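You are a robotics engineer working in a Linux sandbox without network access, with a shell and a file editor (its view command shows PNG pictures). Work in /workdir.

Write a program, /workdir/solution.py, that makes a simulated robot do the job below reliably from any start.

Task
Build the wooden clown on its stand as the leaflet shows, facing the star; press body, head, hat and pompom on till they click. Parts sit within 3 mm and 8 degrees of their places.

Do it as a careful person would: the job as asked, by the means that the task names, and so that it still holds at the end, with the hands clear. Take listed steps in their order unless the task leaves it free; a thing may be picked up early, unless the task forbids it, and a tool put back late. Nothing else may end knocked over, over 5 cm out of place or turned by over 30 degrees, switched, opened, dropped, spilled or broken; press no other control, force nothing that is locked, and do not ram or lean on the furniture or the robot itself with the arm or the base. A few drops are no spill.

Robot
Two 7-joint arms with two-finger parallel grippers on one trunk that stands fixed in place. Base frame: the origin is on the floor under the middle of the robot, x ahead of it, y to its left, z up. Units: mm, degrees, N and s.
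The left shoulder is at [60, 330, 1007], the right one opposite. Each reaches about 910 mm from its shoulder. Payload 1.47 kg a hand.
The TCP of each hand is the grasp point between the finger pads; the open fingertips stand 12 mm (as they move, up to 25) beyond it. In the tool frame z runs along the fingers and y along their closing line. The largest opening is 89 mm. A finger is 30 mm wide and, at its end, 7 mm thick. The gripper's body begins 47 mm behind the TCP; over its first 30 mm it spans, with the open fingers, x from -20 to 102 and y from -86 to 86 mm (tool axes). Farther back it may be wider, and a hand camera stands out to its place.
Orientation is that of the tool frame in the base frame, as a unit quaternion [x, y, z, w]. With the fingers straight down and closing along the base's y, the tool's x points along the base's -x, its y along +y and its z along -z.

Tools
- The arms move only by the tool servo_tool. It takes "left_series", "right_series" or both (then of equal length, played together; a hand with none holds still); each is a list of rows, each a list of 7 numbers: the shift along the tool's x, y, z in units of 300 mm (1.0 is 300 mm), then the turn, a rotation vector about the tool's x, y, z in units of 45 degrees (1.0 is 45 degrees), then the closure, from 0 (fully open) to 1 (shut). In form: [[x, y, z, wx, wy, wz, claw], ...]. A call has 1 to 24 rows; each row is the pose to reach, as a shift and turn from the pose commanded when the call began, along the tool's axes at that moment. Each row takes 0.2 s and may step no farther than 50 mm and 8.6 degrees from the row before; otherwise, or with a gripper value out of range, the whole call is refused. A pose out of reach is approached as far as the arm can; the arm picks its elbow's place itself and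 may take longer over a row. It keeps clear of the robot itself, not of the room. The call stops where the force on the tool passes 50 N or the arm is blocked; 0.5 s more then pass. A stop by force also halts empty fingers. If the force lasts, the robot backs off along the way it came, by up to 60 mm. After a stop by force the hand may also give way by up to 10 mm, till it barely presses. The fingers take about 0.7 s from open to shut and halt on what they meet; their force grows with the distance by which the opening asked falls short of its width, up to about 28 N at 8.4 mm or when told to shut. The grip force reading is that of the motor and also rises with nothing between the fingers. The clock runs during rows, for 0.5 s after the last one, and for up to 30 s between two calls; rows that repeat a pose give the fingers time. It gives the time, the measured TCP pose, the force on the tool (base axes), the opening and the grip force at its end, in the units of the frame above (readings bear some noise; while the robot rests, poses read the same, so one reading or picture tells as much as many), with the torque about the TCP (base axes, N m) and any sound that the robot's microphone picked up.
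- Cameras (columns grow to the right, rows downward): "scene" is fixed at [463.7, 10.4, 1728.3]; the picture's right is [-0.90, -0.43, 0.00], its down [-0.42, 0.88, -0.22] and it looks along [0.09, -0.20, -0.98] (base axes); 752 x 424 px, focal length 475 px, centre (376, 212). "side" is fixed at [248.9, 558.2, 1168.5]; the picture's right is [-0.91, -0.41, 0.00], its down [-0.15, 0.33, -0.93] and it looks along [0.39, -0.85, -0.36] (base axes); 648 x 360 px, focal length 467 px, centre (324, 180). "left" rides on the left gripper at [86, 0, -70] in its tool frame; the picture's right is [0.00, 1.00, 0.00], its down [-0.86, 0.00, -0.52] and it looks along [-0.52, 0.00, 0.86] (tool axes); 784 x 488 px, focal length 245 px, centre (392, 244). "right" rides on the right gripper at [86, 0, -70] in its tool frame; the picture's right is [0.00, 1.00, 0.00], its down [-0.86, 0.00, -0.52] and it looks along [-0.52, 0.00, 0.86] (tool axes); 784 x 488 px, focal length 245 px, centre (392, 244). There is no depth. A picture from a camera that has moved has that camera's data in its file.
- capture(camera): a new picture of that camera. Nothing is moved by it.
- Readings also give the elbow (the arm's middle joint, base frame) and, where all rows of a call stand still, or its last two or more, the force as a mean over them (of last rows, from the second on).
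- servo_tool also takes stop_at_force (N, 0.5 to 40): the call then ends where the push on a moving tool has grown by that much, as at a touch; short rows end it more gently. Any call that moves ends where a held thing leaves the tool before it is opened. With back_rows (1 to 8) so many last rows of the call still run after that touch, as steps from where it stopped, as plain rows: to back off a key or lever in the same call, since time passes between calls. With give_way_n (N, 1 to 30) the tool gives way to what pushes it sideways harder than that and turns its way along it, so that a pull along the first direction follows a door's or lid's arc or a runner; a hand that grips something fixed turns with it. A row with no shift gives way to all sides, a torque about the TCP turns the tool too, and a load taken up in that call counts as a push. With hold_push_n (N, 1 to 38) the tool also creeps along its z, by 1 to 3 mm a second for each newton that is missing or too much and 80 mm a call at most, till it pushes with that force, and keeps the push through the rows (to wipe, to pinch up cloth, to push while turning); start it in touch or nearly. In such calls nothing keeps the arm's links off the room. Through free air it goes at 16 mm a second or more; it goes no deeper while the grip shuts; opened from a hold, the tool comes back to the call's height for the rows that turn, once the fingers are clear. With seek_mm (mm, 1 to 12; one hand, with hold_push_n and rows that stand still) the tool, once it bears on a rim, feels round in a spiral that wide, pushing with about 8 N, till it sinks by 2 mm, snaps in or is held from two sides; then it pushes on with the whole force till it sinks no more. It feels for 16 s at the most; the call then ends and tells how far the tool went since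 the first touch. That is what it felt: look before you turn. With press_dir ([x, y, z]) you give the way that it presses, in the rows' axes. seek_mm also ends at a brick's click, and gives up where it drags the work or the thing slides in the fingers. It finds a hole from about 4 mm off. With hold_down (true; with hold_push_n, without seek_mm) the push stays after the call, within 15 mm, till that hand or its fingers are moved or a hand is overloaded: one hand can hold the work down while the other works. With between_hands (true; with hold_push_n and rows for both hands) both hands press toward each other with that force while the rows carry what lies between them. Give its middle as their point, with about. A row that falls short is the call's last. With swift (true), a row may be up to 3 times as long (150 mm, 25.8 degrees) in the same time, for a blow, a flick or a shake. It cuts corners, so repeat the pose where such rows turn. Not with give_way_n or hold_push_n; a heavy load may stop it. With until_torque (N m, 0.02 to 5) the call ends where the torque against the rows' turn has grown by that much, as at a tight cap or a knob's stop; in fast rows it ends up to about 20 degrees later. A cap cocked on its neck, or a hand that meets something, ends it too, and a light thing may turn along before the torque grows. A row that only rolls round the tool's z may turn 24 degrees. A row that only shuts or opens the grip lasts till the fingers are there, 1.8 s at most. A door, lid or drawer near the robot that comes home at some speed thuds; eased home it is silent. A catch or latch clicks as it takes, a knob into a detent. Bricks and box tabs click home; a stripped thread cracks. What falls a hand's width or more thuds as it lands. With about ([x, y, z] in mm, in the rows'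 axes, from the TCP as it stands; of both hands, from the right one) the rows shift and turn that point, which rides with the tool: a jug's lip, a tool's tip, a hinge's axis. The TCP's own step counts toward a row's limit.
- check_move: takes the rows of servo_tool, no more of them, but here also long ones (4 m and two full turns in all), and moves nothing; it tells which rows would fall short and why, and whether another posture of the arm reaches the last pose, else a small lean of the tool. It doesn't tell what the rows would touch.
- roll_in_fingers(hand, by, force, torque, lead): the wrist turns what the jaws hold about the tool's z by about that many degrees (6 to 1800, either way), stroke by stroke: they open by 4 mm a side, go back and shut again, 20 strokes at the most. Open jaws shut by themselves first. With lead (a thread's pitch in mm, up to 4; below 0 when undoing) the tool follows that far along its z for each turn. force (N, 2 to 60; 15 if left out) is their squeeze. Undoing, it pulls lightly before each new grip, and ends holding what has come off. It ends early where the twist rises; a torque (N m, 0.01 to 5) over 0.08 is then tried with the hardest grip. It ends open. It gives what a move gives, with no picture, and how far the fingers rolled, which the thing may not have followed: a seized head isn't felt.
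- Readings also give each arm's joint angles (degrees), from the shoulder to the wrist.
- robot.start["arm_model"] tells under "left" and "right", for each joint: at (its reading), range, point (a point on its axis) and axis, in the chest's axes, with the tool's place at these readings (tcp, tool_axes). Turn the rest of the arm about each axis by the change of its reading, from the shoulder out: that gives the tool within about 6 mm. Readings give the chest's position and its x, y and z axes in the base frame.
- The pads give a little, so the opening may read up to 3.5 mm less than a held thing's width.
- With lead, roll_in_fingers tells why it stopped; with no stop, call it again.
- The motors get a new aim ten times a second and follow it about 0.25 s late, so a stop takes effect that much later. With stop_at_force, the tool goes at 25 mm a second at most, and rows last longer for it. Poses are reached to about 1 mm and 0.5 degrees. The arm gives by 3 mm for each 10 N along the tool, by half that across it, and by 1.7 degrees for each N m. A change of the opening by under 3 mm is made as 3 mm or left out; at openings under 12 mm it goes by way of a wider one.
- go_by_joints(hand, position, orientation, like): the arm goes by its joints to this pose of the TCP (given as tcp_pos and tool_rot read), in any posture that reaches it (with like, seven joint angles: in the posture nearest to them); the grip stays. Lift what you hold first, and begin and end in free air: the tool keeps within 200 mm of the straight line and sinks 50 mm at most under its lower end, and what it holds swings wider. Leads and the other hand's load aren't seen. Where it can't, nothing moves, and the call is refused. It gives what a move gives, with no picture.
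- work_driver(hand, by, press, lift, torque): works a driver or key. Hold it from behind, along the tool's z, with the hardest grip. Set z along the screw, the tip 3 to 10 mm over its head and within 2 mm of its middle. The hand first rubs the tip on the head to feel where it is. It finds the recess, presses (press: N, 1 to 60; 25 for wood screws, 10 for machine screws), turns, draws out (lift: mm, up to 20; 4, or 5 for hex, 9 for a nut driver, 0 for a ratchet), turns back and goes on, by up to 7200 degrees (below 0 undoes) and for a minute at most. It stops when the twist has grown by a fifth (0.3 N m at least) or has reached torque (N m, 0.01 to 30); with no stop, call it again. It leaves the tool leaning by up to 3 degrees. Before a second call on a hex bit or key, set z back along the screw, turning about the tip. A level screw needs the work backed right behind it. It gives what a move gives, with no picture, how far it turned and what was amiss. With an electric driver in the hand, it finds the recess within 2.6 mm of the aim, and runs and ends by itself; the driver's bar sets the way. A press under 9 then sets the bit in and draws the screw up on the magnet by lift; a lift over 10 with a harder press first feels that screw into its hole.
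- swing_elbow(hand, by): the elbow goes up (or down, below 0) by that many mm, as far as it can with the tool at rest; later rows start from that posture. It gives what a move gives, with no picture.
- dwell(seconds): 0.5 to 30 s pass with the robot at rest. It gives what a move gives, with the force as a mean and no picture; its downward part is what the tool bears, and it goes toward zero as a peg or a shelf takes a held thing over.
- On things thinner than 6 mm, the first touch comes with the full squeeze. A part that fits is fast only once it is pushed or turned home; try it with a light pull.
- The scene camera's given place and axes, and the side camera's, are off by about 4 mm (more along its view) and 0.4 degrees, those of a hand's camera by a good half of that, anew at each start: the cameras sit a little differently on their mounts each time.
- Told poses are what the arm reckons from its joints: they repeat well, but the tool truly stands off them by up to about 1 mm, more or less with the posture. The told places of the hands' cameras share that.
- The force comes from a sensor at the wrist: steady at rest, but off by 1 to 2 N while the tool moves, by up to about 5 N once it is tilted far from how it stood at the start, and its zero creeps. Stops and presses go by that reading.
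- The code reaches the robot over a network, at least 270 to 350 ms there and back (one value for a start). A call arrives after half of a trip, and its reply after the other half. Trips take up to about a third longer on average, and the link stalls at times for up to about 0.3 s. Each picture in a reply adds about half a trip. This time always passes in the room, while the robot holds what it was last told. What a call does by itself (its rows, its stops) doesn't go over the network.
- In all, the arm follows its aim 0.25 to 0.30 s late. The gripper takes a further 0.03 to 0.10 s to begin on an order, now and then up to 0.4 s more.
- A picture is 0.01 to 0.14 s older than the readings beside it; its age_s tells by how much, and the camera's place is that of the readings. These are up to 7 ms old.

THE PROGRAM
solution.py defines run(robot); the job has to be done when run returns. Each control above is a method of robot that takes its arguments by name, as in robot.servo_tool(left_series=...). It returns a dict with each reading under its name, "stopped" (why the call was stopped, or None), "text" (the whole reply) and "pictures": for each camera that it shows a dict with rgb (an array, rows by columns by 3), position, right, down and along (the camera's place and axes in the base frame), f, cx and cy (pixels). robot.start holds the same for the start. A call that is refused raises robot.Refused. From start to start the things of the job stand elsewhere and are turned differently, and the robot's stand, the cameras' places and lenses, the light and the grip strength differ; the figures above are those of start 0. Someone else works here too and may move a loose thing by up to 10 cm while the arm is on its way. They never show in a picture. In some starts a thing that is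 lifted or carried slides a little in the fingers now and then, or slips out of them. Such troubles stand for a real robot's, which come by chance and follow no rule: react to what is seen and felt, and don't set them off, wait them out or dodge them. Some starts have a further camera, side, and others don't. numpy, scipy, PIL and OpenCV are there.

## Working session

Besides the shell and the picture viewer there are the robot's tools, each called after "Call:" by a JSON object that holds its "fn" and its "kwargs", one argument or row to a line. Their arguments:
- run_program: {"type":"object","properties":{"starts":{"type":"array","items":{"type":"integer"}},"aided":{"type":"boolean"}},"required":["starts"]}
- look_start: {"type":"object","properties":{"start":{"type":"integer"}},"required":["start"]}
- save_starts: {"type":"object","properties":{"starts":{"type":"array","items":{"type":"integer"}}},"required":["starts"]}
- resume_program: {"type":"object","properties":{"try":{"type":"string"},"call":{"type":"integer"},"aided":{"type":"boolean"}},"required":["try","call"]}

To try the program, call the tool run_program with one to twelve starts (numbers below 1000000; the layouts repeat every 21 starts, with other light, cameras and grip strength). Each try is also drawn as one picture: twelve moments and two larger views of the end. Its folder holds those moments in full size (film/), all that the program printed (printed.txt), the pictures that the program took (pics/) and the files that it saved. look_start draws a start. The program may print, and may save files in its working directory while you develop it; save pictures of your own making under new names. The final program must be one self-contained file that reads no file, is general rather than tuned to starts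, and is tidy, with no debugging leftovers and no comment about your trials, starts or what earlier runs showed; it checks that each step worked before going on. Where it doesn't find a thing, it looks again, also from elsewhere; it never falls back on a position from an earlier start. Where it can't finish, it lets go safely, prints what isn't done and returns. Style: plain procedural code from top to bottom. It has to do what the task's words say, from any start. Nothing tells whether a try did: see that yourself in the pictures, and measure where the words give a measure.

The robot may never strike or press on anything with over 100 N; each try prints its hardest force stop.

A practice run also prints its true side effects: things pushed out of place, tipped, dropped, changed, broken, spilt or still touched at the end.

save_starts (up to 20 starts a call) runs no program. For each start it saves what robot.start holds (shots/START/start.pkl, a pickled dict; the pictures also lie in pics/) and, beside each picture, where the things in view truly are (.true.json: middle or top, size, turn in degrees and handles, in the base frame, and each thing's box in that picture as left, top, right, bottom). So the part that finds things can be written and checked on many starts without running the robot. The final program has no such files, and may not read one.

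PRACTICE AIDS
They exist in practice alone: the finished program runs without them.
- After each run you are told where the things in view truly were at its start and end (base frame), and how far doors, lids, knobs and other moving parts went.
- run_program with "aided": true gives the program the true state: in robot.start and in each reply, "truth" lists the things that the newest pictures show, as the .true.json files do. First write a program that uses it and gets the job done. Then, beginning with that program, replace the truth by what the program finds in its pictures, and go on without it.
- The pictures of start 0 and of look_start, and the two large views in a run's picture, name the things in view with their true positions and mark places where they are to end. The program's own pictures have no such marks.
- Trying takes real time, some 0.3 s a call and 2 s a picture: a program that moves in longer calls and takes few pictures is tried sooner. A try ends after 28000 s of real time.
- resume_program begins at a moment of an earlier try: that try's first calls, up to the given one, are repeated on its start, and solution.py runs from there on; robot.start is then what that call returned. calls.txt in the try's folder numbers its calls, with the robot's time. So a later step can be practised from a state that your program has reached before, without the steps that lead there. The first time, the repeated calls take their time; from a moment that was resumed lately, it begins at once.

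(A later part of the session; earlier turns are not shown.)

```bash
cd /workdir && sed -n 1,400p src/g_hands.py
```

```text
# ---------------------------------------------------------------- keeping track of things

STAND_LEEWAY = (np.eye(3), (2, 2, 0.3), (0.05, 0.05, 2))
CARRIER_LEEWAY = (np.eye(3), (1.5, 1.5, 1), (0.7, 0.7, 2))
PLACED_LEEWAY = (np.eye(3), (1, 1, 1.5), (2, 2, 8))
TOP_LEEWAY = (np.eye(3), (2, 2, 1), (4, 4, 3))
TOP = ('head', 'hair', 'hat', 'pompom')                         # these lean together on the neck
MARKED = (*SPINS, 'pompom')                                     # only small marks show how these lie
PLAIN = ('stand', 'shoe', 'body', 'head', 'arm', 'balloon')     # these show a sharp outline from all sides


def the(kind):
    return next(thing for thing in THINGS if thing['kind'] == kind)


def placed_things():
    return [thing for thing in THINGS if 'seat' in thing]


def is_missing(thing):
    """Whether the last fit showed that a thing is not where it was thought to be."""
    least = 0.55 if thing['kind'] == 'stand' else 0.42 if thing['kind'] in PLAIN else 0.3
    return thing['shown'] >= 25 and thing['support'] < least


def misfit(kind, pose, place):
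    """How far a part is off a place: sideways, upward, tilted, and turned about the upright."""
    off = invert(place) @ pose
    if kind in TWO_SIDED and off[2, 2] < 0:
        off = off @ flip(kind)
    return length(off[:2, 3]), off[2, 3], angle_between(off[:3, 2], UP), 0.0 if kind in ROUND else heading(off[:3, 0])


def aligned(kind, place, pose):
    """A place, turned as a round part already is."""
    if kind not in ROUND:
        return place
    place = place @ flip(kind) if kind in TWO_SIDED and pose[2, 2] < 0 else place
    return place @ frame(rotation=turn('Z', to_vector(place[:3, :3].T @ pose[:3, :3])[2]))


def place_of(kind, seat):
    """Where a seat is now: on what carries it, and turned as the stand has it."""
    carrier = the(STEPS[kind]['carrier'])
    if carrier['kind'] in SLABS:
        return carrier['pose'] @ seat
    return frame((carrier['pose'] @ invert(carrier['seat']) @ seat)[:3, 3], (the('stand')['pose'] @ seat)[:3, :3])


def views_of(spot, slopes, things=()):
    """Close pictures of a spot from several sides, each at its own angle from straight down."""
    pictures = []
    for hand in sorted(HANDS, key=lambda hand: length(spot - ARMS[hand]['pivots'][0])):
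        if ARMS[hand]['load'] is None and len(pictures) < len(slopes):
            park(OTHER[hand])
            for i, slope in list(enumerate(slopes))[len(pictures):]:
                azimuth = heading(spot - ARMS[hand]['pivots'][0]) + (-45, 45, 0)[i % 3]
                try:
                    pictures.append(watch(hand, spot, aim(azimuth, slope)[:, 2], things, pictures))
                except NoWay:
                    break
    return pictures


def check_presence(thing, picture):
    """Fits a thing to a new picture, if it is about where it was; else it counts as lost."""
    former = dict(thing)
    axes, shifts, turns = leeway_at_rest(thing)
    leeway = (axes, np.minimum(shifts, (4, 4, 0.4)), np.minimum(turns, (1.5, 1.5, 6)))
    fit([picture], [thing], [leeway], known_things(thing), anchor=picture['hand'])
    moved = length(centre_of(thing) - centre_of(former))
    log('still there?', thing['kind'], 'support %.2f of %d moved' % (thing['support'], thing['shown']), centre_of(thing) - centre_of(former), to_vector(thing['pose'][:3, :3] @ former['pose'][:3, :3].T), truth_error(thing))  # DEV
    if is_missing(thing) or moved > 8:
        thing.update(pose=former['pose'], lost='seat' not in thing, looked=False)
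        raise Setback('the %s is not where it was' % thing['kind'])
    if thing['kind'] == 'stand':
        move_stand(former['pose'])


def move_stand(former, but=()):
    """Carries the placed parts along with the stand."""
    for thing in placed_things():
        if all(thing is not other for other in but):
            thing['pose'] = the('stand')['pose'] @ invert(former) @ thing['pose']


def inspect(part):
    """Looks closely at how a loose part lies."""
    kind = part['kind']
    slopes = (62, 62, 62) if kind == 'shoe' else (55, 55, 10)[:2 + (kind in MARKED)]
    pictures = views_of(centre_of(part), slopes, [part])
    part['looked'] = True
    if pictures:
        around = known_things(part)
        rival = look_for(pictures, kind, around, centre_of(part), 25, anywhere=True)
        best = refine(pictures, dict(part), around)
        if rival and rival['score'] > best['score'] + 0.05 * (kind not in LYING):
            best = rival
        if kind in LYING:
            best = best_spin(pictures, best, around, MODELS[kind]['rests'])
        if kind == 'pompom':
            best['pose'] = set_on_table(kind, np.eye(3), centre_of(best), anywhere=True)
            turn_to_tufts(pictures, refine(pictures, best, around), around, 0.5 if part.get('fallen') else 1.0)
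            refine(pictures, best, around)
        best = settle(pictures, best, around)
        part.update(pose=best['pose'], score=best['score'], lost=best['score'] < SURE[kind] - 0.3)
        log('inspected', kind, 'score %.2f' % best['score'], truth_error(part))  # DEV


def search(thing, pictures, near, reach):
    """Looks for a lost thing in some pictures, and closer at a doubtful find; tells whether it is found."""
    kind, former = thing['kind'], thing['pose']
    around = [other for other in known_things(thing) if kind != 'stand' or 'seat' not in other]
    finds = []
    for anywhere in (False, True)[:1 + (kind != 'stand')]:
        finds += filter(None, [look_for(pictures, kind, around, near, reach, anywhere, 10)])
        if finds and finds[0]['score'] > SURE[kind] and not thing.get('fallen'):
            break
    finds.sort(key=lambda find: -find['score'] - 0.05 * (find['pose'][2, 2] > 0.999))
    for i, find in enumerate(finds):
        fresh = i == 0 or length(centre_of(find) - centre_of(finds[0])) > 25
        if SURE[kind] - 0.55 < find['score'] < SURE[kind] and kind != 'stand' and fresh:
            THINGS.append(find)
            try:
                inspect(find)
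            finally:
                THINGS.pop()
        if fresh and find['score'] > SURE[kind] - (0.3 if kind == 'stand' else 0.2):
            log('found again', kind, centre_of(find), 'score %.2f' % find['score'], truth_error(find))  # DEV
            thing.update(pose=find['pose'], score=find['score'], lost=False, looked=find.get('looked', False))
            if 'seat' in thing and misfit(kind, thing['pose'], place_of(kind, thing['seat']))[0] > 4:
                del thing['seat']
            if kind == 'stand' and former is not None:
                move_stand(former)
            return True
    return False


def find_again(thing):
    """Looks for a lost thing: near where it was, keeping above wherever it may be now, then all over the table."""
    clutter = ROOM['clutter']
    try:
        if thing['pose'] is not None:
            spot = centre_of(thing) * [1, 1, 0] + (ROOM['top'] + 10) * UP
            tall = points_of([thing] + placed_things() * (thing['kind'] == 'stand'))[:, 2].max()
            lid = spot + np.mgrid[-130:131:13, -130:131:13, 0:1].reshape(3, -1).T
            lid[:, 2] = tall = ROOM['top'] + 45 if thing.get('fallen') else tall
            for arm in ARMS.values():
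                lid = lid[distance_to(hand_pieces(arm['opening']), apply(invert(arm['pose']), lid)) > 30]
            ROOM['clutter'] = np.r_[clutter, lid[length(lid[:, :2] - spot[:2]) < 135]]
            pictures = views_of(spot * [1, 1, 0] + (tall + 30) * UP, (25, 25, 10))
            ROOM['clutter'] = clutter
            if search(thing, pictures, spot, 190):
                return
        empty_hands()
        if not search(thing, sweep(25), np.zeros(3), np.inf):
            thing.update(lost='seat' not in thing, searches=thing.get('searches', 0) + 1)
            raise Setback('the %s is nowhere to be seen' % thing['kind'])
    finally:
        if not thing['lost']:
            clutter = clutter[distance_to(MODELS[thing['kind']]['core'], apply(invert(thing['pose']), clutter)) > 12]
        ROOM['clutter'] = clutter


def hold_leeway(hand, slide=1.0, twist=1.0):
    """How far a held part may be off, in units of a snug hold.  It slides down the pads, along the first axis."""
    across = ARMS[hand]['pose'][:3, 1]
    down = unit(across * across[2] - UP + 0.01 * ARMS[hand]['pose'][:3, 2])
    return (np.stack([down, across, np.cross(down, across)], 1), (1.1 * slide, 0.5, 0.7 + 0.4 * twist),
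            (0.5 + 0.7 * twist, 1.2 * twist, 0.5 + 0.7 * twist))


def slid_pose(hand, pictures):
    """Of the poses to which a held part may have slid, the one that best agrees with the pictures."""
    arm, count = ARMS[hand], 400
    grips, pads = arm['grip'][None], frame((fingertip(arm['opening']) - 6) * UP)
    for scale in (1, 0.6, 0.3, 0.15):
        steps = RNG.normal(0, scale, (count, 6)) * (4, 0.3, 4, 4, 18, 4)
        grips = pads @ frame(steps[:, :3], from_vector(steps[:, 3:])) @ invert(pads) @ np.resize(grips, (count, 4, 4))
        grips = grips[np.argsort(-likeness(pictures, arm['load']['kind'], arm['pose'] @ grips))[:10]]
    return arm['pose'] @ grips[0]


def measure_hold(hand, pictures, steady=False):
    """Finds how a part sits in a hand, and tells whether it has slid much.

    Only a clear slide counts in a single picture, or if the hold is steady: just seen from all sides.
    """
    arm = ARMS[hand]
    part, around = arm['load'], known_things(arm['load'])
    kind, settled = part['kind'], arm['pose'] @ arm['settled']
    best = snug = dict(part, pose=settled, steady=steady)
    refine(pictures, snug, around, (4, 3, 2, 2), hand, hold_leeway(hand))
    margin = (0.03 if kind in PLAIN else 0.08) * (1 + (len(pictures) == 1)) + 0.08 * steady
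    rivals = [(shifted(settled, 4 * hold_leeway(hand)[0][:, 0]), 1), (part['pose'], 6)]
    if kind == 'pompom':
        turned = dict(snug)
        if turn_to_tufts(pictures, turned, around, 0.8):
            best, rivals = refine(pictures, turned, around, (4, 3, 2, 2), hand, hold_leeway(hand, 2, 6)), []
    elif snug['support'] < 0.7:
        rivals.append((slid_pose(hand, pictures), 6))
    for pose, twist in rivals:
        rival = dict(part, pose=pose, steady=steady)
        refine(pictures, rival, around, (8, 6, 4, 3, 2), hand, hold_leeway(hand, 3, twist))
        log('  rival score %.2f support %.2f against %.2f %.2f' % (rival['score'], rival['support'], best['score'], best['support']), truth_error(rival))  # DEV
        if rival['support'] > max(best['support'] + margin, 0.5) and rival['score'] > best['score']:
            best = rival
    tilt, spin = misfit(kind, best['pose'], part['pose'])[2:]
    slid = length(centre_of(best) - centre_of(part)) > 4 or max(tilt, abs(spin)) > 11
    change = invert(arm['pose']) @ best['pose'] @ invert(arm['grip'])  # DEV
    log('hold', kind, len(pictures), 'support %.2f of %d score %.2f' % (best['support'], best['shown'], best['score']), 'shift', (centre_of(best) - centre_of(part)) @ arm['pose'][:3, :3], 'turn', to_vector(change[:3, :3]), truth_error(best), 'LOOSE' * (best is not snug), 'SLID' * int(slid), 'marked %.2f' % best.get('marked', 0) if kind in SPINS else '')  # DEV
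    if is_missing(best):
        carry_loads(take_readings(LINK['robot'].dwell(seconds=1.5)))
        if abs(arm['opening'] - arm['width']) > 4 or len(pictures) > 1 and best['support'] < 0.2:
            put_away(hand)
            raise Setback('the %s is not seen in the %s hand' % (kind, hand))
    elif best is not snug or len(pictures) > 1:
        arm['grip'], part['pose'] = invert(arm['pose']) @ best['pose'], best['pose']
        if best is not snug or len(pictures) > 2:
            arm['settled'] = arm['grip']
        return slid
    return False


def check_hold(hand, pictures, steady=False):
    if measure_hold(hand, pictures, steady):
        raise Setback('the %s has slid in the fingers' % ARMS[hand]['load']['kind'])


def measure_seat(part, seat, pictures, hand, steady=False):
    """Fits a part with the stand and with what carries it; gives its seat in the base frame, as a hand reckons.

    Stand and carrier are given little leeway if they are steady: just seen from all sides.
    """
    stand, carrier = the('stand'), the(STEPS[part['kind']]['carrier'])
    things = [part, stand] + [carrier] * (carrier is not stand)
    leeways = [hold_leeway(hand) if holder_of(part) else PLACED_LEEWAY]
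    for axes, *sizes in (STAND_LEEWAY, CARRIER_LEEWAY):
        leeways.append((axes, *np.multiply(sizes, 0.15 if steady else 1)))
    formers = [thing['pose'] for thing in things]
    fit(pictures, things, leeways[:len(things)], known_things(*things), (6, 4, 3, 2, 2), hand)
    log('  fitted', ' '.join('%s %.2f/%d %s' % (t['kind'], t['support'], t['shown'], truth_error(t)) for t in things), 'spread', part.get('spread', np.zeros(6)).round(1))  # DEV
    if is_missing(carrier):
        if stand['support'] < 0.6:
            for thing, pose in zip(things, formers):
                thing['pose'] = pose
            stand['lost'] = True
            raise Setback('the stand is not where it was')
        things.pop()['pose'] = formers[2]
    move_stand(formers[1], things)
    if holder_of(part):
        ARMS[hand]['grip'] = invert(ARMS[hand]['pose']) @ part['pose']
    return place_of(part['kind'], seat)


def joined(name, kinds, pivot):
    """Some things as one, the way the leaflet has them, with the stand's frame as its own."""
    seats = {kind: the(kind).get('seat', frame()) for kind in kinds}
    pieces = [solid(piece['colours'], apply(seats[kind], piece['corners']), piece['weight'], piece['rough'])
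              for kind in kinds for piece in MODELS[kind]['pieces']]
    MODELS[name] = dict(pieces=pieces, middle=pivot)
    return dict(kind=name, pose=the('stand')['pose'])


def measure_lean(pictures):
    """Fits the head with all that it carries, as it leans on the neck; tells how far the pompom stands off for that."""
    base, top = joined('base', ('stand', 'body'), 0 * UP), joined('top', TOP, 128 * UP)
    around = [thing for thing in known_things() if thing['kind'] not in ('stand', 'body', *TOP)]
    fit(pictures, [base, top], [STAND_LEEWAY, TOP_LEEWAY], around, (10, 6, 4, 3, 2, 2), pictures[0]['hand'])
    log('  lean', apply(invert(base['pose']) @ top['pose'], 204 * UP[None])[0], 'supports %.2f/%d %.2f/%d' % (base['support'], base['shown'], top['support'], top['shown']), 'TRUE', true_seat(the('pompom')))  # DEV
    if min(base['support'], top['support']) < 0.4:
        return 0.0
    former, the('stand')['pose'] = the('stand')['pose'], base['pose']
    move_stand(former)
    for kind in TOP:
        the(kind)['pose'] = top['pose'] @ the(kind)['seat']
    return length(apply(invert(base['pose']) @ top['pose'], 204 * UP[None])[0, :2])


def hanging_pose(kind, place, pictures):
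    """Of the poses in which a part may hang on its peg, the one that best agrees with the pictures."""
    count, entry = 500, STEPS[kind]['entry']
    steps = np.c_[RNG.uniform(0, entry, count), RNG.normal(0, 3, (count, 2)), RNG.uniform(-180, 180, count)]
    steps[::2, 0] = 0
    for scale in (1, 0.4, 0):
        poses = place @ frame(np.clip(steps[:, :1], 0, entry + 2) * UP, turn('XYZ', *steps[:, 1:].T))
        order = np.argsort(-likeness(pictures, kind, poses))
        steps = steps[order[np.arange(count) % 10]] + RNG.normal(0, scale, (count, 4)) * (3, 3, 3, 8)
    return poses[order[0]]


def tip_is_bare(place, pictures):
    """Whether the pictures from above show the tip of the hat at the place where the pompom should cover it."""
    points, shares = apply(place, np.mgrid[-1:2:2, -1:2:2, 1:6:2].reshape(3, -1).T), []
    for picture in pictures:
        index, seen = index_at(picture, points)
        seen &= picture['pose'][2, 3] > place[2, 3]
        shares += list(MODELS['colours'][index[seen]][:, MAIN_COLOURS['hat']].sum(1))
    return sum(shares) > 0.35 * len(shares)


def judge_seat(part, pictures):
    """Notes as a placed part's fault what the pictures show to be wrong with it; more lenient after each correction."""
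    kind, hand, around = part['kind'], pictures[0]['hand'], known_things(part)
    lean = measure_lean(pictures) if kind == 'pompom' and all('seat' in the(each) for each in TOP) else 0
    part['pose'] = place_of(kind, part['seat'])
    place = measure_seat(part, part['seat'], pictures, hand)
    if part['support'] < 0.75:
        rival = dict(kind=kind, pose=hanging_pose(kind, place, pictures))
        refine(pictures, rival, around, (4, 3, 2, 2), hand, (np.eye(3), (1, 1, 2), (4, 4, 8)))
        log('  hanging support %.2f against %.2f' % (rival['support'], part['support']), truth_error(rival))  # DEV
        if rival['support'] > max(part['support'] + 0.1, 0.5):
            part.update(pose=rival['pose'], support=rival['support'])
    if kind == 'head' and spin_to_marks(pictures, part, around):
        refine(pictures, part, around, (4, 3, 2, 2), hand, PLACED_LEEWAY)
    side, height, tilt, spin = misfit(kind, part['pose'], place)
    leniency = min(part.get('corrections', 0), 3)
    if (tip_is_bare(place, pictures) if kind == 'pompom' else is_missing(part)) or side > 4 or tilt > 25:
        part['fault'] = 'is off its peg'
    elif abs(spin) > 3.5 + (0.5 if kind == 'arm' else 1.0) * leniency:
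        part['fault'] = 'sits askew'
    elif kind == 'head' and part['marked'] < 0.25 and not leniency:
        part['fault'] = 'is not checked'
    elif kind in CLICKING and not part['clicked']:
        part['fault'] = 'has not clicked'
    elif height > (2.8 if kind in ('arm', 'balloon') else 2.1) + 0.3 * leniency:
        part['fault'] = 'sits askew'
    elif lean > 1.7 + 0.3 * leniency:
        part['fault'] = 'leans'
    else:
        part['fault'] = None
    log('SEAT', kind, 'side %.1f height %.1f tilt %.1f spin %.1f' % (side, height, tilt, spin), part['fault'], 'TRUE', true_seat(part))  # DEV
    return place


# ---------------------------------------------------------------- handling

def go_to(hand, pose, posture):
    joints, reached = inverse(hand, pose, posture, 14)
    if not reached[0]:
        raise Setback('the %s arm does not reach' % hand)
    travel(hand, joints[0])


def feel_to(hand, goal, force=6.0, stride=5.0):
    """Moves the tool straight to a pose, or till it touches, and leaves no push; tells how far it stays short."""
    arm = ARMS[hand]
    free = arm['force']
    for _ in range(4):
        before = arm['pose'][:3, 3]
        stopped = glide(hand, [goal], stride, stop_at_force=force)['stopped']
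        short = (goal - arm['pose'])[:3, 3]
        if not stopped or length(arm['pose'][:3, 3] - before) < 1.5:
            break
    if not stopped and length(short) > 1.2 and (free - arm['force']) @ unit(short) > 1.5:
        glide(hand, [shifted(arm['pose'], -0.8 * short)])
    return length(short)


def press(hand):
    """Pushes straight down, harder and harder, until a click is heard or the hand slides; then eases off."""
    arm, clicks = ARMS[hand], LINK['clicks']
    start, free, asked = arm['pose'][:3, 3], arm['force'], np.zeros(3)
    for _ in range(24):
        step = -2.2 * UP + 0.3 * (arm['force'] - free) * [1, 1, 0]
        if glide(hand, [shifted(arm['pose'], step)], rest=1)['stopped']:
            return
        asked += step
        if LINK['clicks'] > clicks or start[2] - arm['pose'][2, 3] > 5.5 or (arm['force'] - free)[2] > 43:
            break
    log('pressed', 'F', arm['force'] - free, 'moved', arm['pose'][:3, 3] - start, 'asked', asked, 'CLICK' * (LINK['clicks'] > clicks))  # DEV
    glide(hand, [shifted(arm['pose'], 0.92 * (arm['pose'][:3, 3] - start - asked))], 6)


def roomy_opening(tool, width, obstacles):
    """The widest useful opening that leaves the fingers as much room as a narrow one."""
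    openings = [min(width + extra, FULL_OPENING) for extra in (PLAY, 14, 22)]
    gaps = [min(hand_gap(np.array([tool, backed(tool, 20)]), opening, obstacles, 5).min(),
                room_gap(apply(tool, hand_points(opening))).min() + 3) for opening in openings]
    return [opening for opening, gap in zip(openings, gaps) if gap >= min(gaps[0], 4)][-1]


def reach_for(part, move):
    """Brings the open hand before a part and looks; gives the tool's pose for the grip."""
    hand, former = move['hand'], move['place']
    tool, part['pose'] = former @ move['grip'], former
    park(OTHER[hand])
    go_to_open(hand, tool, move['posture'], roomy_opening(tool, move['width'], obstacles_besides(part)))
    check_presence(part, snapshot(hand))
    change = part['pose'] @ invert(former)
    pads = backed(tool, 5 - fingertip(move['width']))[:3, 3]
    swing = turn('Z', 0 if part['kind'] in ROUND else to_vector(change[:3, :3])[2])
    return frame(apply(change, pads[None])[0] * [1, 1, 0] + pads * UP, swing) @ shifted(tool, -pads)


def go_to_open(hand, tool, posture, opening):
    """Brings a hand with some opening to where it comes in from; it travels with the narrower opening."""
    if opening < ARMS[hand]['opening']:
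        get_clear(hand)
        set_opening(hand, opening)
```

```bash
cd /workdir && sed -n 400,760p src/g_hands.py
```

```text
        set_opening(hand, opening)
    go_to(hand, backed(tool, BACK_OFF), posture)
    if opening > ARMS[hand]['opening'] + 1:
        set_opening(hand, opening)


def come_in(hand, tool):
    """Comes in along the fingers, and eases them off the table if that holds them up; tells whether they got there."""
    arm = ARMS[hand]
    glide(hand, [backed(tool, BACK_OFF - 12)])
    short = feel_to(hand, tool)
    if 0.8 < short < 4:
        glide(hand, [shifted(arm['pose'], UP) if (arm['pose'] - tool)[2, 3] > 1.2 else tool])
    return short < 4


def take_hold(hand, part, tool, width):
    arm = ARMS[hand]
    start = arm['pose']
    if come_in(hand, tool):
        set_opening(hand, 0)
        log('gripped', part['kind'], 'opening', arm['opening'], 'of', width)  # DEV
        if max(EMPTY, width - 14) < arm['opening'] < width + 5:
            across = arm['pose'][:3, 1]
            part['pose'] = shifted(part['pose'], across * (across @ (arm['pose'] - tool)[:3, 3]))
            grip = invert(arm['pose']) @ part['pose']
            arm.update(load=part, grip=grip, settled=grip, width=width, since=part.get('setbacks', 0))
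            return
        set_opening(hand, max(width, arm['opening']) + PLAY)
    glide(hand, [start])
    part.update(misses=part.get('misses', 0) + 1, looked=False, fallen=True)
    raise Setback('the %s hand got no hold of the %s' % (hand, part['kind']))


def let_go(hand):
    """Opens the fingers a little and backs off along them."""
    arm = ARMS[hand]
    arm['load'] = None
    set_opening(hand, max(arm['width'], arm['opening']) + PLAY)
    glide(hand, [backed(arm['pose'], BACK_OFF)], 10)


def put_away(hand, count=400):
    """Lays what a hand holds onto a free spot of the table, as low as it can lie while it is in the fingers."""
    arm = ARMS[hand]
    part = arm['load']
    if part is None:
        return
    park(OTHER[hand])
    feel_to(hand, shifted(arm['pose'], LIFT * UP), 8, 8)
    kind, spots = part['kind'], free_spots(part, 4) or [arm['pose'][:3, 3]]
    axes = aim(RNG.uniform(-90, 90, count), RNG.uniform(0, 55, count), RNG.uniform(0, 360, count))
    tools = set_on_table(kind, axes @ arm['grip'][:3, :3], np.resize(spots, (count, 3))) @ invert(arm['grip'])
    corners = np.concatenate([piece['corners'] for piece in hand_pieces(arm['width'])])
    tools = shifted(tools, np.maximum(0, ROOM['top'] + 4 - apply(tools, corners)[..., 2].min(1))[:, None] * UP)
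    costs, postures = rate(hand, tools, np.full(count, arm['width']), obstacles_besides(part), LIFT)
    costs += centre_of(dict(part, pose=tools @ arm['grip']))[:, 2] / 2
    goal = shifted(arm['pose'], (ROOM['top'] + 20 - arm['pose'][2, 3]) * UP)
    for i in np.argsort(costs)[:min(6, np.isfinite(costs).sum())]:
        try:
            go_to(hand, shifted(tools[i], LIFT * UP), postures[i])
        except NoWay:
            continue
        goal = shifted(tools[i], -2 * UP)
        break
    feel_to(hand, goal, 3)
    let_go(hand)
    part.update(lost=True, fallen=True, misses=0)


def empty_hands(but=None):
    for hand in HANDS:
        if ARMS[hand]['load'] is not but:
            put_away(hand)


def make_stroke(move, thing):
    """Pushes with the shut fingers, or drags under their tips, if a thing is still there; tells how far they went."""
    hand, path, former = move['hand'], move['path'], centre_of(thing)
    arm = ARMS[hand]
    park(OTHER[hand])
    go_to_open(hand, move['tool'], move['posture'], 0)
    check_presence(thing, snapshot(hand))
    tool = shifted(move['tool'], (centre_of(thing) - former) * [1, 1, 0])
    arrived = come_in(hand, tool)
    if arrived and move['on_top']:
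        feel_to(hand, shifted(arm['pose'], -7 * UP), 3, 2)
        glide(hand, [arm['pose']] * 3 + [shifted(arm['pose'], path[-1])], 4, hold_push_n=7,
              press_dir=(-arm['pose'][2, :3]).tolist())
    elif arrived:
        for goal in shifted(tool, path + (arm['pose'][2, 3] - tool[2, 3]) * UP):
            if feel_to(hand, goal) > 3:
                break
    clear = shifted(arm['pose'], 6 * UP if move['on_top'] else -3 * unit(path[-1] - path[-2]))
    went = (arm['pose'] - tool)[:3, 3] @ unit(path[-1])
    glide(hand, [clear, backed(clear, BACK_OFF)], 10)
    return went


def shove(part, move):
    """Pushes or drags a loose part along the table."""
    pushed = max(0, make_stroke(move, part) - 8) * unit(move['path'][-1])
    part.update(pose=shifted(part['pose'], pushed), lost=True, fallen=True, misses=0, shoves=part.get('shoves', 0) + 1)


def pick(part, move):
    hand, way = move['hand'], UP
    arm = ARMS[hand]
    take_hold(hand, part, reach_for(part, move), move['width'])
    if part['kind'] == 'balloon' and part['pose'][2, 2] > 0.9:      # its stick jams as it leans in the hole
        pivot, lean = apply(part['pose'], 7 * UP[None])[0], to_vector(swing_between(part['pose'][:3, 2], UP))
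        feel_to(hand, frame(pivot, from_vector(min(4, length(lean)) * unit(lean))) @ shifted(arm['pose'], -pivot))
        way = part['pose'][:3, 2]
    if feel_to(hand, shifted(arm['pose'], LIFT * way), 12, 8) > LIFT - 15:
        let_go(hand)
        part.update(misses=part.get('misses', 0) + 1, looked=False, fallen=True)
        raise Setback('the %s is stuck' % part['kind'])
    check_hold(hand, [snapshot(hand)])


def set_down(part, move):
    hand = move['hand']
    arm = ARMS[hand]
    park(OTHER[hand])
    go_to(hand, shifted(move['place'] @ invert(arm['grip']), LIFT * UP), move['posture'])
    check_hold(hand, [snapshot(hand)])
    tool = move['place'] @ invert(arm['grip'])
    tool = shifted(tool, max(0, 1 - room_gap(apply(tool, hand_points(arm['opening']))).min()) * UP)
    glide(hand, [shifted(tool, 15 * UP)])
    feel_to(hand, shifted(tool, -UP), 4, 3)
    let_go(hand)
    doubtful = abs(move['place'][2, 2]) < 0.999 or part['kind'] == 'pompom'
    part.update(pose=move['place'], looked=False, fallen=doubtful, misses=0)
    check_presence(part, snapshot(hand))


def rate_hand_overs(part, move, places):
    """What it costs to pass a part over at each of some poses, and the postures of both arms.

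    It is best done low over a free stretch of table, and on the way to the stand.
    """
    taker, giver, obstacles = move['hand'], OTHER[move['hand']], obstacles_besides(part)
    holds = {giver: (invert(ARMS[giver]['grip']), ARMS[giver]['width']), taker: (move['grip'], move['width'])}
    spots, flat = centre_of(dict(part, pose=places)), obstacles[thin_out(obstacles * [1, 1, 0], 12), :2]
    carried = length(spots - centre_of(part)) + length(spots - centre_of(the('stand')))
    costs = exposure(spots) * (6 + carried / 40) + np.maximum(0, 60 - KDTree(flat).query(spots[:, :2])[0]) / 30
    live, postures = np.arange(len(places)), {hand: np.zeros((len(places), 7)) for hand in HANDS}
    for hand in HANDS:
        tools, width = places[live] @ holds[hand][0], holds[hand][1]
        cost, postures[hand][live] = rate(hand, tools, np.full(len(live), width), obstacles, 0, alone=True)
        room = room_gap(apply(tools, hand_points(width + 22)[::10])).min(1, initial=30)
        costs[live] += cost + np.where((hand_gap(tools, width, obstacles, 30) > 25) & (room > 15), 0, np.inf)
        live = live[np.isfinite(costs[live])]
    if len(live):
        gaps = arm_gaps('right', postures['right'][live], obstacles, postures['left'][live])
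        costs[live] += np.where(gaps > 15, np.maximum(0, 30 - gaps) / 10, np.inf)
    return costs, postures


def meeting_postures(part, move, count=1500):
    """The postures in which both hands best hold a part at once: picked by chance, then bettered."""
    giver, middle = OTHER[move['hand']], frame(MODELS[part['kind']]['middle'])
    across = unit(invert(ARMS[giver]['grip'])[:3, 2] - move['grip'][:3, 2]) * (1 if giver == 'right' else -1)
    axes = (from_vector(RNG.normal(0, 22, (count, 3)) * [1, 0, 1]) @ turn('Y', RNG.uniform(0, 360, count))
            @ Rotation.align_vectors([0, 1, 0], across)[0].as_matrix())
    spots = RNG.uniform((ROOM['front'] + 50, -300, 60), (700, 150, 230), (count, 3)) + ROOM['top'] * UP
    for _ in range(3):
        costs, postures = rate_hand_overs(part, move, frame(spots, axes) @ invert(middle))
        if not np.isfinite(costs.min()):
            raise Setback('the hands find no place to meet')
        DEV['meet'] = (spots[np.isfinite(costs)], costs[np.isfinite(costs)]); log('meeting', spots[costs.argmin()], 'cost %.1f' % costs.min(), np.isfinite(costs).sum())  # DEV
        best = np.resize(np.argsort(costs)[:min(12, np.isfinite(costs).sum())], 400)
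        steps = RNG.normal(0, 1, (len(best), 6)) * (20, 25, 15, 7, 7, 7) * (np.arange(len(best)) >= 12)[:, None]
        spots, axes = spots[best] + steps[:, :3], from_vector(steps[:, 3:]) @ axes[best]
    return {hand: postures[hand][costs.argmin()] for hand in HANDS}


def pass_over(part, move):
    taker, giver = move['hand'], OTHER[move['hand']]
    postures = meeting_postures(part, move)
    park(taker)
    travel(giver, postures[giver])
    fingers = hand_points(ARMS[giver]['width'] + PLAY)
    tool = part['pose'] @ move['grip']
    go_to_open(taker, tool, postures[taker], roomy_opening(tool, move['width'], apply(ARMS[giver]['pose'], fingers)))
    pictures = [snapshot(hand) for hand in HANDS]
    check_hold(giver, pictures)
    tool = part['pose'] @ move['grip']
    if hand_gap(tool[None], ARMS[taker]['opening'], apply(ARMS[giver]['pose'], fingers))[0] < 0:
        raise Setback('the fingers are in the way of each other')
    seen = refine(pictures, dict(part), known_things(part), (3, 2, 2), taker, (np.eye(3), (3, 3, 3), (1, 1, 1)))
    ARMS[giver]['load'], part['pose'] = None, seen['pose']
    try:
        take_hold(taker, part, seen['pose'] @ move['grip'], move['width'])
    except Setback:
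        ARMS[giver]['load'] = part
        raise
    let_go(giver)
    check_hold(taker, [snapshot(hand) for hand in HANDS])


def side_views(hand, part, spot, coming):
    """Pictures of a held part and the peg at a spot, taken from two sides by the free hand."""
    pictures, carrier = [], the(STEPS[part['kind']]['carrier'])
    for side in (-35, 35):
        ideal = aim(heading(spot - ARMS[hand]['pivots'][0]) + side, 70)[:, 2]
        try:
            pictures.append(watch(hand, spot + 5 * UP, ideal, [part, carrier], pictures, coming))
        except NoWay:
            break
    return pictures


def line_up(hand, part, seat, pictures):
    """Brings a held part just over its peg, looking again after each correction; gives the tool's pose at the seat."""
    arm, kind = ARMS[hand], part['kind']
    sides = len(pictures)
    for look in range(4):
        pictures, steady = pictures + [snapshot(hand)], look > 0 and sides > 1
        check_hold(hand, pictures, steady)
        tool = aligned(kind, measure_seat(part, seat, pictures, hand, steady), part['pose']) @ invert(arm['grip'])
        above = shifted(tool, (STEPS[kind]['entry'] + 4) * UP)
        shift, swing = (above - arm['pose'])[:3, 3], length(to_vector(above[:3, :3] @ arm['pose'][:3, :3].T))
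        log('  line up: shift', shift, 'swing %.1f' % swing)  # DEV
        glide(hand, [shifted(above, 4 * UP)] * int(length(shift[:2]) > 2 or swing > 5) + [above], 10)
        if length((arm['pose'] - above)[:2, 3]) > 0.3:
            glide(hand, [above])
        if length(shift) < 2 and swing < 4:
            break
        pictures = [snapshot(OTHER[hand])] if sides else []
    return tool


def find_entry(hand, kind, tool, drop):
    """Feels whether a held part enters; the balloon's blunt stick taps round its hole.  Gives the tool's pose."""
    entry = STEPS[kind]['entry']
    for tap in range(10 if kind == 'balloon' else 1):
        probe = shifted(tool, 0.55 * np.sqrt(tap) * turn('Z', 137.5 * tap)[:, 0])
        if tap:
            glide(hand, [shifted(ARMS[hand]['pose'], 3 * UP), shifted(probe, (entry + 3) * UP)])
        if feel_to(hand, shifted(probe, max(drop, entry - 7) * UP), 4, 1.5) < 4.5:
            log('  entered at tap', tap)  # DEV
            feel_to(hand, shifted(probe, drop * UP), 6, 4)
            break
    return probe


def lower_onto(hand, part, seat, tool, drop, steady):
    """Slides a held part down its peg, to a height of drop over its seat, and makes sure that it is on."""
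    arm, kind = ARMS[hand], part['kind']
    entry, clicks = STEPS[kind]['entry'], LINK['clicks']
    stray = RNG.normal(0, min(0.4 * part.get('peg misses', 0), 1), 3) * [1, 1, 0]
    tool = find_entry(hand, kind, shifted(tool, stray), drop)
    for _ in range(3):
        pictures = [snapshot(each) for each in HANDS]
        measure_hold(hand, pictures)
        place = measure_seat(part, seat, pictures, hand, steady)
        side, height, tilt, spin = misfit(kind, part['pose'], place)
        log('descended', kind, 'side %.1f height %.1f of %.0f tilt %.1f spin %.1f' % (side, height, drop, tilt, spin), 'hand', (arm['pose'] - tool)[:3, 3], 'F', arm['force'])  # DEV
        if LINK['clicks'] == clicks and (side > 3.5 or height > entry - 2.5 or tilt > 25):
            break
        middle, upright = centre_of(part) if kind in ROUND else part['pose'][:3, 3], aligned(kind, place, part['pose'])
        swing = upright[:3, :3] @ part['pose'][:3, :3].T if tilt > 4 else turn('Z', -spin)
        goal = frame(middle, swing) @ shifted(arm['pose'], -middle)
        if tilt > 4 or abs(spin) > 1.5:
            feel_to(hand, goal)
        down = height < drop + 3 + 1.5 * (kind in CLICKING) or LINK['clicks'] > clicks
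        if down or feel_to(hand, shifted(goal, (drop - height) * UP), 8, 3) < 2:
            return
    else:
        if kind != 'shoe' or height < 25:
            return
    glide(hand, [shifted(arm['pose'], (tool[2, 3] + entry + HOVER - arm['pose'][2, 3]) * UP)], 6)
    part.update({'peg misses': part.get('peg misses', 0) + 1, 'fallen': True})
    ROOM['jostled'] = part['peg misses'] % 2 == 0
    raise Setback('the %s missed its peg' % kind)


def mount(part, move):
    hand, stand, kind = move['hand'], the('stand'), part['kind']
    arm, entry, clicks = ARMS[hand], STEPS[kind]['entry'], LINK['clicks']
    seat = min(free_seats(kind), key=lambda seat: misfit(kind, move['place'], place_of(kind, seat))[0])
    drop = max(0, misfit(kind, move['place'], place_of(kind, seat))[1])
    tool = move['place'] @ invert(arm['grip'])
    coming = inverse(hand, np.array([tool, backed(tool, BACK_OFF)]), move['posture'], 14)[0]
    park(OTHER[hand])
    try:
        go_to(hand, shifted(tool, (entry - drop + HOVER) * UP), move['posture'])
        check_presence(stand, snapshot(hand))
        pictures = side_views(OTHER[hand], part, place_of(kind, seat)[:3, 3] + entry * UP, coming)
        lower_onto(hand, part, seat, line_up(hand, part, seat, pictures), drop, len(pictures) > 1)
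        if DEV.get('peg press'): clicks += 1  # DEV
        if kind in CLICKING and LINK['clicks'] == clicks:
            press(hand)
        let_go(hand)
    finally:
        side, height = misfit(kind, part['pose'], place_of(kind, seat))[:2]
        if not holder_of(part) and side < 8 and height < entry + HOVER + 5:       # let go, or slipped out over its peg
            part.update(seat=seat, pose=place_of(kind, seat), clicked=LINK['clicks'] > clicks, lost=False,
                        fault='is not checked')
    judge_seat(part, [snapshot(hand), snapshot(OTHER[hand])])


def straighten(part, place):
    """Takes a placed part again, and turns it and pushes it to where it belongs."""
    kind = part['kind']
    move = plan_touch(part, *grips_for(part), aligned(kind, place, part['pose']))
    hand, clicks, tool = move['hand'], LINK['clicks'], reach_for(part, move)
    arm, reckoned = ARMS[hand], shifted(place, (part['pose'] - move['place'])[:3, 3] * [1, 1, 0])
    take_hold(hand, part, tool, move['width'])
    goal, height = aligned(kind, reckoned, part['pose']) @ invert(arm['grip']), misfit(kind, part['pose'], place)[1]
    feel_to(hand, shifted(goal, height * UP), 8, 2)
    for _ in range(5 if kind == 'hat' else 1):
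        feel_to(hand, shifted(goal, min(height, 0) * UP), 8, 2)
        if length((goal - arm['pose'])[:2, 3]) < 0.45:
            break
    if kind in CLICKING and not part['clicked'] and LINK['clicks'] == clicks:
        press(hand)
    let_go(hand)
    part.update(pose=place, clicked=part['clicked'] or LINK['clicks'] > clicks)


def swivel(shoe, place):
    """Turns a placed shoe by its toe, whatever it carries by now.  Only the last stroke counts as a correction."""
    move = plan_swivel(shoe, place)
    make_stroke(move, the('stand'))
    shoe.update(pose=move['place'], corrections=shoe['corrections'] - (not move['whole']))


def press_home(part, place):
    """Presses on the top of a placed part with the fingertips, which hold its peg between them."""
    move = plan_touch(part, *pressing_grips(part['kind']), part['pose'])
    hand, clicks = move['hand'], LINK['clicks']
    ARMS[hand]['width'] = move['width']
    if come_in(hand, reach_for(part, move)):
        set_opening(hand, 0)
        press(hand)
    let_go(hand)
    part.update(pose=place, clicked=LINK['clicks'] > clicks, misses=part.get('misses', 0) + 1)


def put_right(part):
    """Takes a closer look at a placed part that seems faulty, and mends what this shows."""
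    slopes = (68, 55, 20) if part['kind'] != 'pompom' else (60, 45, 20)
    pictures = views_of(centre_of(part), slopes[:2 + (part['kind'] in MARKED)], [part])
    place = judge_seat(part, pictures) if pictures else part['pose']
    if part['fault']:
        part['corrections'] = part.get('corrections', 0) + 1
    if part['fault'] in ('has not clicked', 'sits askew', 'leans'):
        empty_hands()
    if part['fault'] == 'is off its peg' and part['corrections'] > 2 * part['clicked']:
        part.update(lost=True, fallen=True)
    elif part['fault'] == 'has not clicked':
        press_home(part, place)
    elif part['fault'] == 'sits askew' and part['kind'] == 'shoe' and misfit('shoe', part['pose'], place)[1] < 2.5:
        swivel(part, place)
    elif part['fault'] == 'sits askew':
        straighten(part, place)
    elif part['fault'] == 'leans':
        straighten(the('hat'), the('stand')['pose'] @ the('hat')['seat'])
```

```bash
cd /workdir && ls runs/032_start1 runs/032_start1/film | head -60; grep -n "" runs/032_start1/calls.txt | awk -F'[ :]+' '{print}' | sed -n '/ 9[0-7][0-9]\.[0-9]/p' | cut -c1-220 | head -70
```

```text
runs/032_start1:
calls.txt
film
film.png
log.txt
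p001.pkl
p001.png
p002.pkl
p002.png
p003.pkl
p003.png
p004.pkl
p004.png
p005.pkl
p005.png
p006.pkl
p006.png
p007.pkl
p007.png
p008.pkl
p008.png
p009.pkl
p009.png
p010.pkl
p010.png
p011.pkl
p011.png
p012.pkl
p012.png
p013.pkl
p013.png
p014.pkl
p014.png
p015.pkl
p015.png
p016.pkl
p016.png
p017.pkl
p017.png
p018.pkl
p018.png
p019.pkl
p019.png
p020.pkl
p020.png
p021.pkl
p021.png
p022.pkl
p022.png
p023.pkl
p023.png
p024.pkl
p024.png
p025.pkl
p025.png
p026.pkl
p026.png
p027.pkl
p027.png
p028.pkl
530:530 900.3 s go_by_joints
531:531 901.9 s go_by_joints
532:532 903.9 s go_by_joints
533:533 905.2 s dwell
534:534 905.5 s capture
535:535 908.3 s go_by_joints
536:536 910.6 s go_by_joints
537:537 912.5 s servo_tool
538:538 914.1 s servo_tool
539:539 914.4 s capture
540:540 915.7 s servo_tool
541:541 918.0 s servo_tool
542:542 919.6 s servo_tool
543:543 922.0 s servo_tool
544:544 925.1 s servo_tool
545:545 926.2 s servo_tool
546:546 927.5 s servo_tool
547:547 928.7 s servo_tool
548:548 930.0 s servo_tool
549:549 931.2 s servo_tool
550:550 932.5 s servo_tool
551:551 933.8 s servo_tool
552:552 935.0 s servo_tool
553:553 936.3 s servo_tool
554:554 937.5 s servo_tool
555:555 938.8 s servo_tool
556:556 940.1 s servo_tool
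557:557 941.3 s servo_tool
558:558 942.6 s servo_tool
559:559 943.8 s servo_tool
560:560 945.1 s servo_tool
561:561 946.4 s servo_tool
562:562 948.2 s servo_tool
563:563 950.3 s servo_tool
564:564 951.4 s servo_tool
565:565 954.6 s go_by_joints
566:566 956.3 s go_by_joints
567:567 958.0 s go_by_joints
568:568 960.7 s go_by_joints
569:569 962.0 s dwell
570:570 962.3 s capture
571:571 964.9 s go_by_joints
572:572 967.5 s go_by_joints
573:573 968.8 s dwell
574:574 969.1 s capture
575:575 973.3 s go_by_joints
576:576 975.6 s go_by_joints
577:577 979.0 s go_by_joints
```

```bash
cd /workdir && cat dev.py | head -80; cat lg; cat mkexp.py; cat src/a_log.py
```

```text
import sys,glob,json,pickle,time,os
for m in sorted(glob.glob('/workdir/src/*.py')): exec(compile(open(m).read(),m,'exec'))
from PIL import Image
DEV['out']=sys.stdout
np.set_printoptions(precision=2,suppress=True,linewidth=220)
KIND={'doll stand':'stand','clown shoe':'shoe','ankle frill':'frill','striped leg bead':'bead','clown body':'body','clown arm':'arm','neck ruff':'ruff','clown head':'head','yarn hair ring':'hair','clown hat':'hat','pompom':'pompom','wooden balloon':'balloon'}
build_models(); build_colour_table(); ROOM['top']=740.
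def sheet(ims,cols,out='/tmp/a.png'):
    h,w=ims[0].shape[:2]
    W=np.zeros((h*((len(ims)+cols-1)//cols),w*cols,3),np.uint8)
    for k,i in enumerate(ims): W[(k//cols)*h:(k//cols+1)*h,(k%cols)*w:(k%cols+1)*w]=i
    Image.fromarray(W).save(out)
def show(pic,things,around=(),half=None,size=360,ctr=None,label=''):
    P=centre_of(things[0]) if ctr is None else ctr
    half=half or MODELS[things[0]['kind']]['radius']*1.25+3
    uv,d=project(pic,P); r=half*pic['f']/d; k=size/2/r
    A=np.array([[1/k,0,uv[0]-r-.5+.5/k],[0,1/k,uv[1]-r-.5+.5/k]])
    im=np.clip(cv2.warpAffine(pic['rgb']*[1.05,1.15,1.2],A,(size,size),flags=cv2.INTER_CUBIC|cv2.WARP_INVERSE_MAP),0,255).astype(np.uint8)
    for t in things:
        line=outline(pic,MODELS[t['kind']]['pieces'],t['pose'],bodies_in(pic,[o for o in [*things,*around] if o is not t]))
        if line is None: continue
        off,fitn=find_edges(pic,line,2)
        for p,n,o,f in zip(line['pixels'],line['normals'],off*line['coarse'],fitn):
            a=(p-uv+r)*k; b=(p+n*o-uv+r)*k
            cv2.circle(im,(int(a[0]),int(a[1])),1,(255,0,255),-1)
            if f>0.12: cv2.line(im,(int(a[0]),int(a[1])),(int(b[0]),int(b[1])),(0,255,0),1)
    if label: cv2.putText(im,label,(3,14),0,0.45,(0,0,0),3); cv2.putText(im,label,(3,14),0,0.45,(255,255,255),1)
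    return im
def classes(pic):
    pal=np.array([(90,120,140),(255,255,255),(20,20,20),(255,0,0),(0,60,255),(255,255,0),(200,130,60),(0,220,100)],float)
    P=MODELS['colours'][pic['index']]
    im=P@pal+(1-P.sum(2,keepdims=True))*[255,0,255]
    im[~pic['clear']]*=0.6
    return im.clip(0,255).astype(np.uint8)
def oldpic(f,h='right',corr=None,table=None):
    c=json.load(open(f.replace('.png','.json')))
    T=frame(c['position'],Rotation.from_matrix(np.array([c['right'],c['down'],c['along']]).T).as_matrix())
    hands=[]
    for k in HANDS:
        tool=T@invert(CAMERA_MOUNT) if k==h else frame(c[k+'_tcp_pos'],Rotation.from_quat(c[k+'_tool_rot']).as_matrix())
        hands.append((hand_pieces(c[k+'_width'])[:10 if k==h else 99],tool))
    p=dict(raw=np.array(Image.open(f).convert('RGB')),pose=T if corr is None else T@corr,f=c['f'],centre=np.array([c['cx'],c['cy']],float),hand=h,hands=hands,doubt=0.4,truth=c.get('truth',[]),name=f)
    develop(p,table_colour([p]) if table is None else table)
    return p
def loadpic(f,table=None):
    s=pickle.load(open(f.replace('.png','.pkl'),'rb'))
    p=dict(raw=np.array(Image.open(f.replace('.pkl','.png')).convert('RGB')),told=s['told'],pose=s['pose'],f=s['f'],centre=s['centre'],hand=s['hand'],doubt=0.4,truth=s['truth'],name=f,state=s,
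      hands=[(hand_pieces(s['arms'][h]['opening'])[:10 if h==s['hand'] else None],s['arms'][h]['pose']) for h in HANDS])
    if table is None: table=s['arms'][s['hand']]['table']
    if table is not None: develop(p,table)
    return p
def loadsurvey(run,cal=True):
    n=int(run.split('start')[-1])%21
    load_arms(pickle.load(open(f'/workdir/shots/{n%20}/start.pkl','rb')))
    ps=[loadpic(f) for f in sorted(glob.glob(f'/workdir/runs/{run}/p0*.png'))[:12]]
    ROOM.update(top=740.0, front=490.0, wall=-480.0, leaflet=([0],[845.0]), clutter=np.zeros((0, 3)))
    for h in HANDS: ARMS[h]['table']=table_colour([p for p in ps if p['hand']==h])
    for p in ps: develop(p,ARMS[p['hand']]['table'])
    for h in HANDS: ARMS[h]['mount']=np.eye(4)
    for p in ps: p['pose']=p['told']
    if cal:
        fit(ps,[],[],reaches=(16,10,6,3,2),calibrate=True)
        measure_room(ps)
    truth={}
    for p in ps:
        for t in p['truth'] or []: truth[(t['name'],tuple(t['centre']))]=t
    return ps,[dict(t,kind=KIND[t['name']]) for t in truth.values() if t['name'] in KIND]
RUNS=['007_start2','007_start13','008_start7','008_start8','008_start10','008_start11','008_start14']
def mvec(h): return np.r_[ARMS[h]['mount'][:3,3],to_vector(ARMS[h]['mount'][:3,:3])]
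def truepose(t,sign=1):
    R=turn('ZX',t['yaw'],sign*t['tilt']); k=t['kind']
    return frame(np.array(t['centre'])-R@MODELS[k]['box'],R)
def load12(run,pat):
    ps=[]
    for f in sorted(glob.glob(f'/workdir/runs/{run}_start12/{pat}.png')):
        p=oldpic(f,table=TABLE12); p['told']=p['pose']; p['pose']=p['told']@ARMS['right']['mount']
        p['truth']=[dict(t,kind=KIND[t['name']]) for t in p['truth'] if t['name'] in KIND]
        ps.append(p)
    return ps
def init12():
#!/bin/bash
# lg RUN [level] [from] [to] : compact view of a dev log. level 0: key events; 1: + fits; 2: all
f=runs/$1/log.txt; lv=${2:-0}; a=${3:-0}; b=${4:-99999}
awk -v a=$a -v b=$b -F'[][|]' '{ if ($0 ~ /^\[[0-9]+\|/) t=$2+0; if (t>=a && t<=b) print }' $f | case $lv in
0) grep -E "\] (==|SETBACK|EXCEPTION|SEAT|pressed|STOPPED|HEARD|found again)|^[^[]" | sed -E 's/width [0-9.]+//; s/size \[[^]]*\] //; s/  +/ /g' | cut -c1-170;;
1) grep -v -E "\] (hop|picture|  candidate|glide|watch|refused|  rival|  settle)" | sed -E 's/spread \[.*//; s/  +/ /g' | cut -c1-230;;
*) sed -E 's/  +/ /g' | cut -c1-260;;
esac
"""mkexp.py body.py run:pic ... : builds solution.py = src + embedded states + body (which defines experiment())"""
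import sys,pickle,base64,zlib,subprocess
states=[]
for a in sys.argv[2:]:
    run,p=a.split(':'); s=pickle.load(open(f'/workdir/runs/{run}/p{int(p):03d}.pkl','rb'))
    def plain(x):
        import numpy as np
        if isinstance(x,np.ndarray): return ('nd',x.tolist())
        if isinstance(x,dict): return {k:plain(v) for k,v in x.items()}
        if isinstance(x,(list,tuple)): return [plain(v) for v in x]
        if isinstance(x,np.generic): return x.item()
        return x
    st=pickle.load(open('/workdir/shots/%d/start.pkl'%(int(run.split('start')[1])%21%20),'rb'))
    s['start']={k:v for k,v in st.items() if k in('arm_model','chest position')}
    states.append(plain(s))
blob=base64.b64encode(zlib.compress(pickle.dumps(states,2))).decode()
open('/tmp/exp_tail.py','w').write('''
import base64, zlib
def unplain(x):
    if isinstance(x, tuple): return np.array(x[1])
    if isinstance(x, dict): return {k: unplain(v) for k, v in x.items()}
    if isinstance(x, list): return [unplain(v) for v in x]
    return x
STATES = unplain(pickle.loads(zlib.decompress(base64.b64decode(%r))))
def run(robot):
    LINK['robot'] = robot
    build_models(); build_colour_table()
    now = robot.dwell(seconds=0.5)
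    s = min(STATES, key=lambda s: abs(s['time'] - now['time']))
    load_arms(dict(now, **{'arm_model': robot.start.get('arm_model') or s['start']['arm_model'], 'chest position': now.get('chest position', s['start']['chest position'])}))
    ROOM.update(s['room'], clutter=np.zeros((0, 3))); THINGS[:] = s['things']
    for h in HANDS:
        ARMS[h].update({k: v for k, v in s['arms'][h].items() if v is not None and k in ('mount', 'table', 'grip')})
        ARMS[h].update(parked=inverse(h, PARKING[h])[0][0], load=None if s['loads'][h] is None else THINGS[s['loads'][h]], width=ARMS[h]['opening'], since=0, settled=ARMS[h].get('grip'))
        ARMS[h]['claw'] = 1.0 if ARMS[h]['load'] else 1 - ARMS[h]['opening'] / FULL_OPENING
        ARMS[h]['claw'] = float(np.clip(ARMS[h]['claw'], 0, 1))
    experiment()
'''%blob+open(sys.argv[1]).read())
subprocess.run(['./py','build.py','/tmp/exp_tail.py'])
import json, time, pickle  # DEV
from PIL import Image  # DEV
np.set_printoptions(precision=1, suppress=True, linewidth=220)  # DEV
DEV = dict(count=0, tag='', t0=time.time())  # DEV
def log(*words): print('[%.0f|%.0f]' % (LINK.get('time', 0), time.process_time()), *words, flush=True, file=DEV.get('out') or DEV.setdefault('out', open('log.txt', 'w')))  # DEV
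def remarks(reply): return ' | '.join(l for l in reply['text'].split('\n') if not l.startswith(('left_', 'right_', 'chest', 'time', 'truth')))[:400]  # DEV
def keep(picture, shot):  # DEV
    DEV['count'] += 1  # DEV
    picture['name'] = name = 'p%03d' % DEV['count']  # DEV
    DEV['truth'] = shot.get('truth')  # DEV
    Image.fromarray(picture['raw']).save(name + '.png', compress_level=1)  # DEV
    state = dict(hand=picture['hand'], told=picture['told'], pose=picture['pose'], f=picture['f'], centre=picture['centre'], truth=shot.get('truth'), tag=DEV['tag'], time=LINK['time'],  # DEV
                 arms={h: {k: ARMS[h].get(k) for k in ('pose', 'opening', 'joints', 'mount', 'table', 'grip')} for h in HANDS},  # DEV
                 things=[{k: v for k, v in t.items() if k in ('kind', 'pose', 'seat', 'lost', 'fallen', 'inspected', 'clicked', 'score', 'fault', 'misses')} for t in THINGS], room={k: v for k, v in ROOM.items() if k != 'clutter'}, loads={h: next((i for i, t in enumerate(THINGS) if t is ARMS[h]['load']), None) for h in HANDS})  # DEV
    pickle.dump(state, open(name + '.pkl', 'wb'))  # DEV
    log('picture', name, picture['hand'], DEV['tag'])  # DEV
KIND = {'doll stand': 'stand', 'clown shoe': 'shoe', 'ankle frill': 'frill', 'striped leg bead': 'bead', 'clown body': 'body', 'clown arm': 'arm', 'neck ruff': 'ruff', 'clown head': 'head', 'yarn hair ring': 'hair', 'clown hat': 'hat', 'pompom': 'pompom', 'wooden balloon': 'balloon'}  # DEV
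def true_of(thing):  # DEV
    here = apply(thing['pose'], MODELS[thing['kind']]['box'][None])[0]  # DEV
    return min([t for t in DEV.get('truth') or [] if KIND.get(t['name']) == thing['kind']], key=lambda t: length(here - t['centre']), default=None), here  # DEV
def truth_error(thing):  # DEV
    t, here = true_of(thing)  # DEV
    if t is None: return ''  # DEV
    return '<err %s tilt %.0f/%.0f yaw %.0f>' % (here - t['centre'], angle_between(thing['pose'][:3, 2], UP), t['tilt'], 0 if thing['kind'] in ROUND else (heading(thing['pose'][:3, 0]) - t['yaw'] + 180) % 360 - 180)  # DEV
def true_seat(thing):  # DEV
    t, s = true_of(thing)[0], true_of(the('stand'))[0]  # DEV
    if t is None or s is None: return ''  # DEV
    return '%s size %s tilt %s yaw %.0f' % ((np.array(t['centre']) - np.r_[s['centre'][:2], 740]) @ turn('Z', s['yaw']), t['size'], t['tilt'], (t['yaw'] - s['yaw'] + 180) % 360 - 180)  # DEV
```

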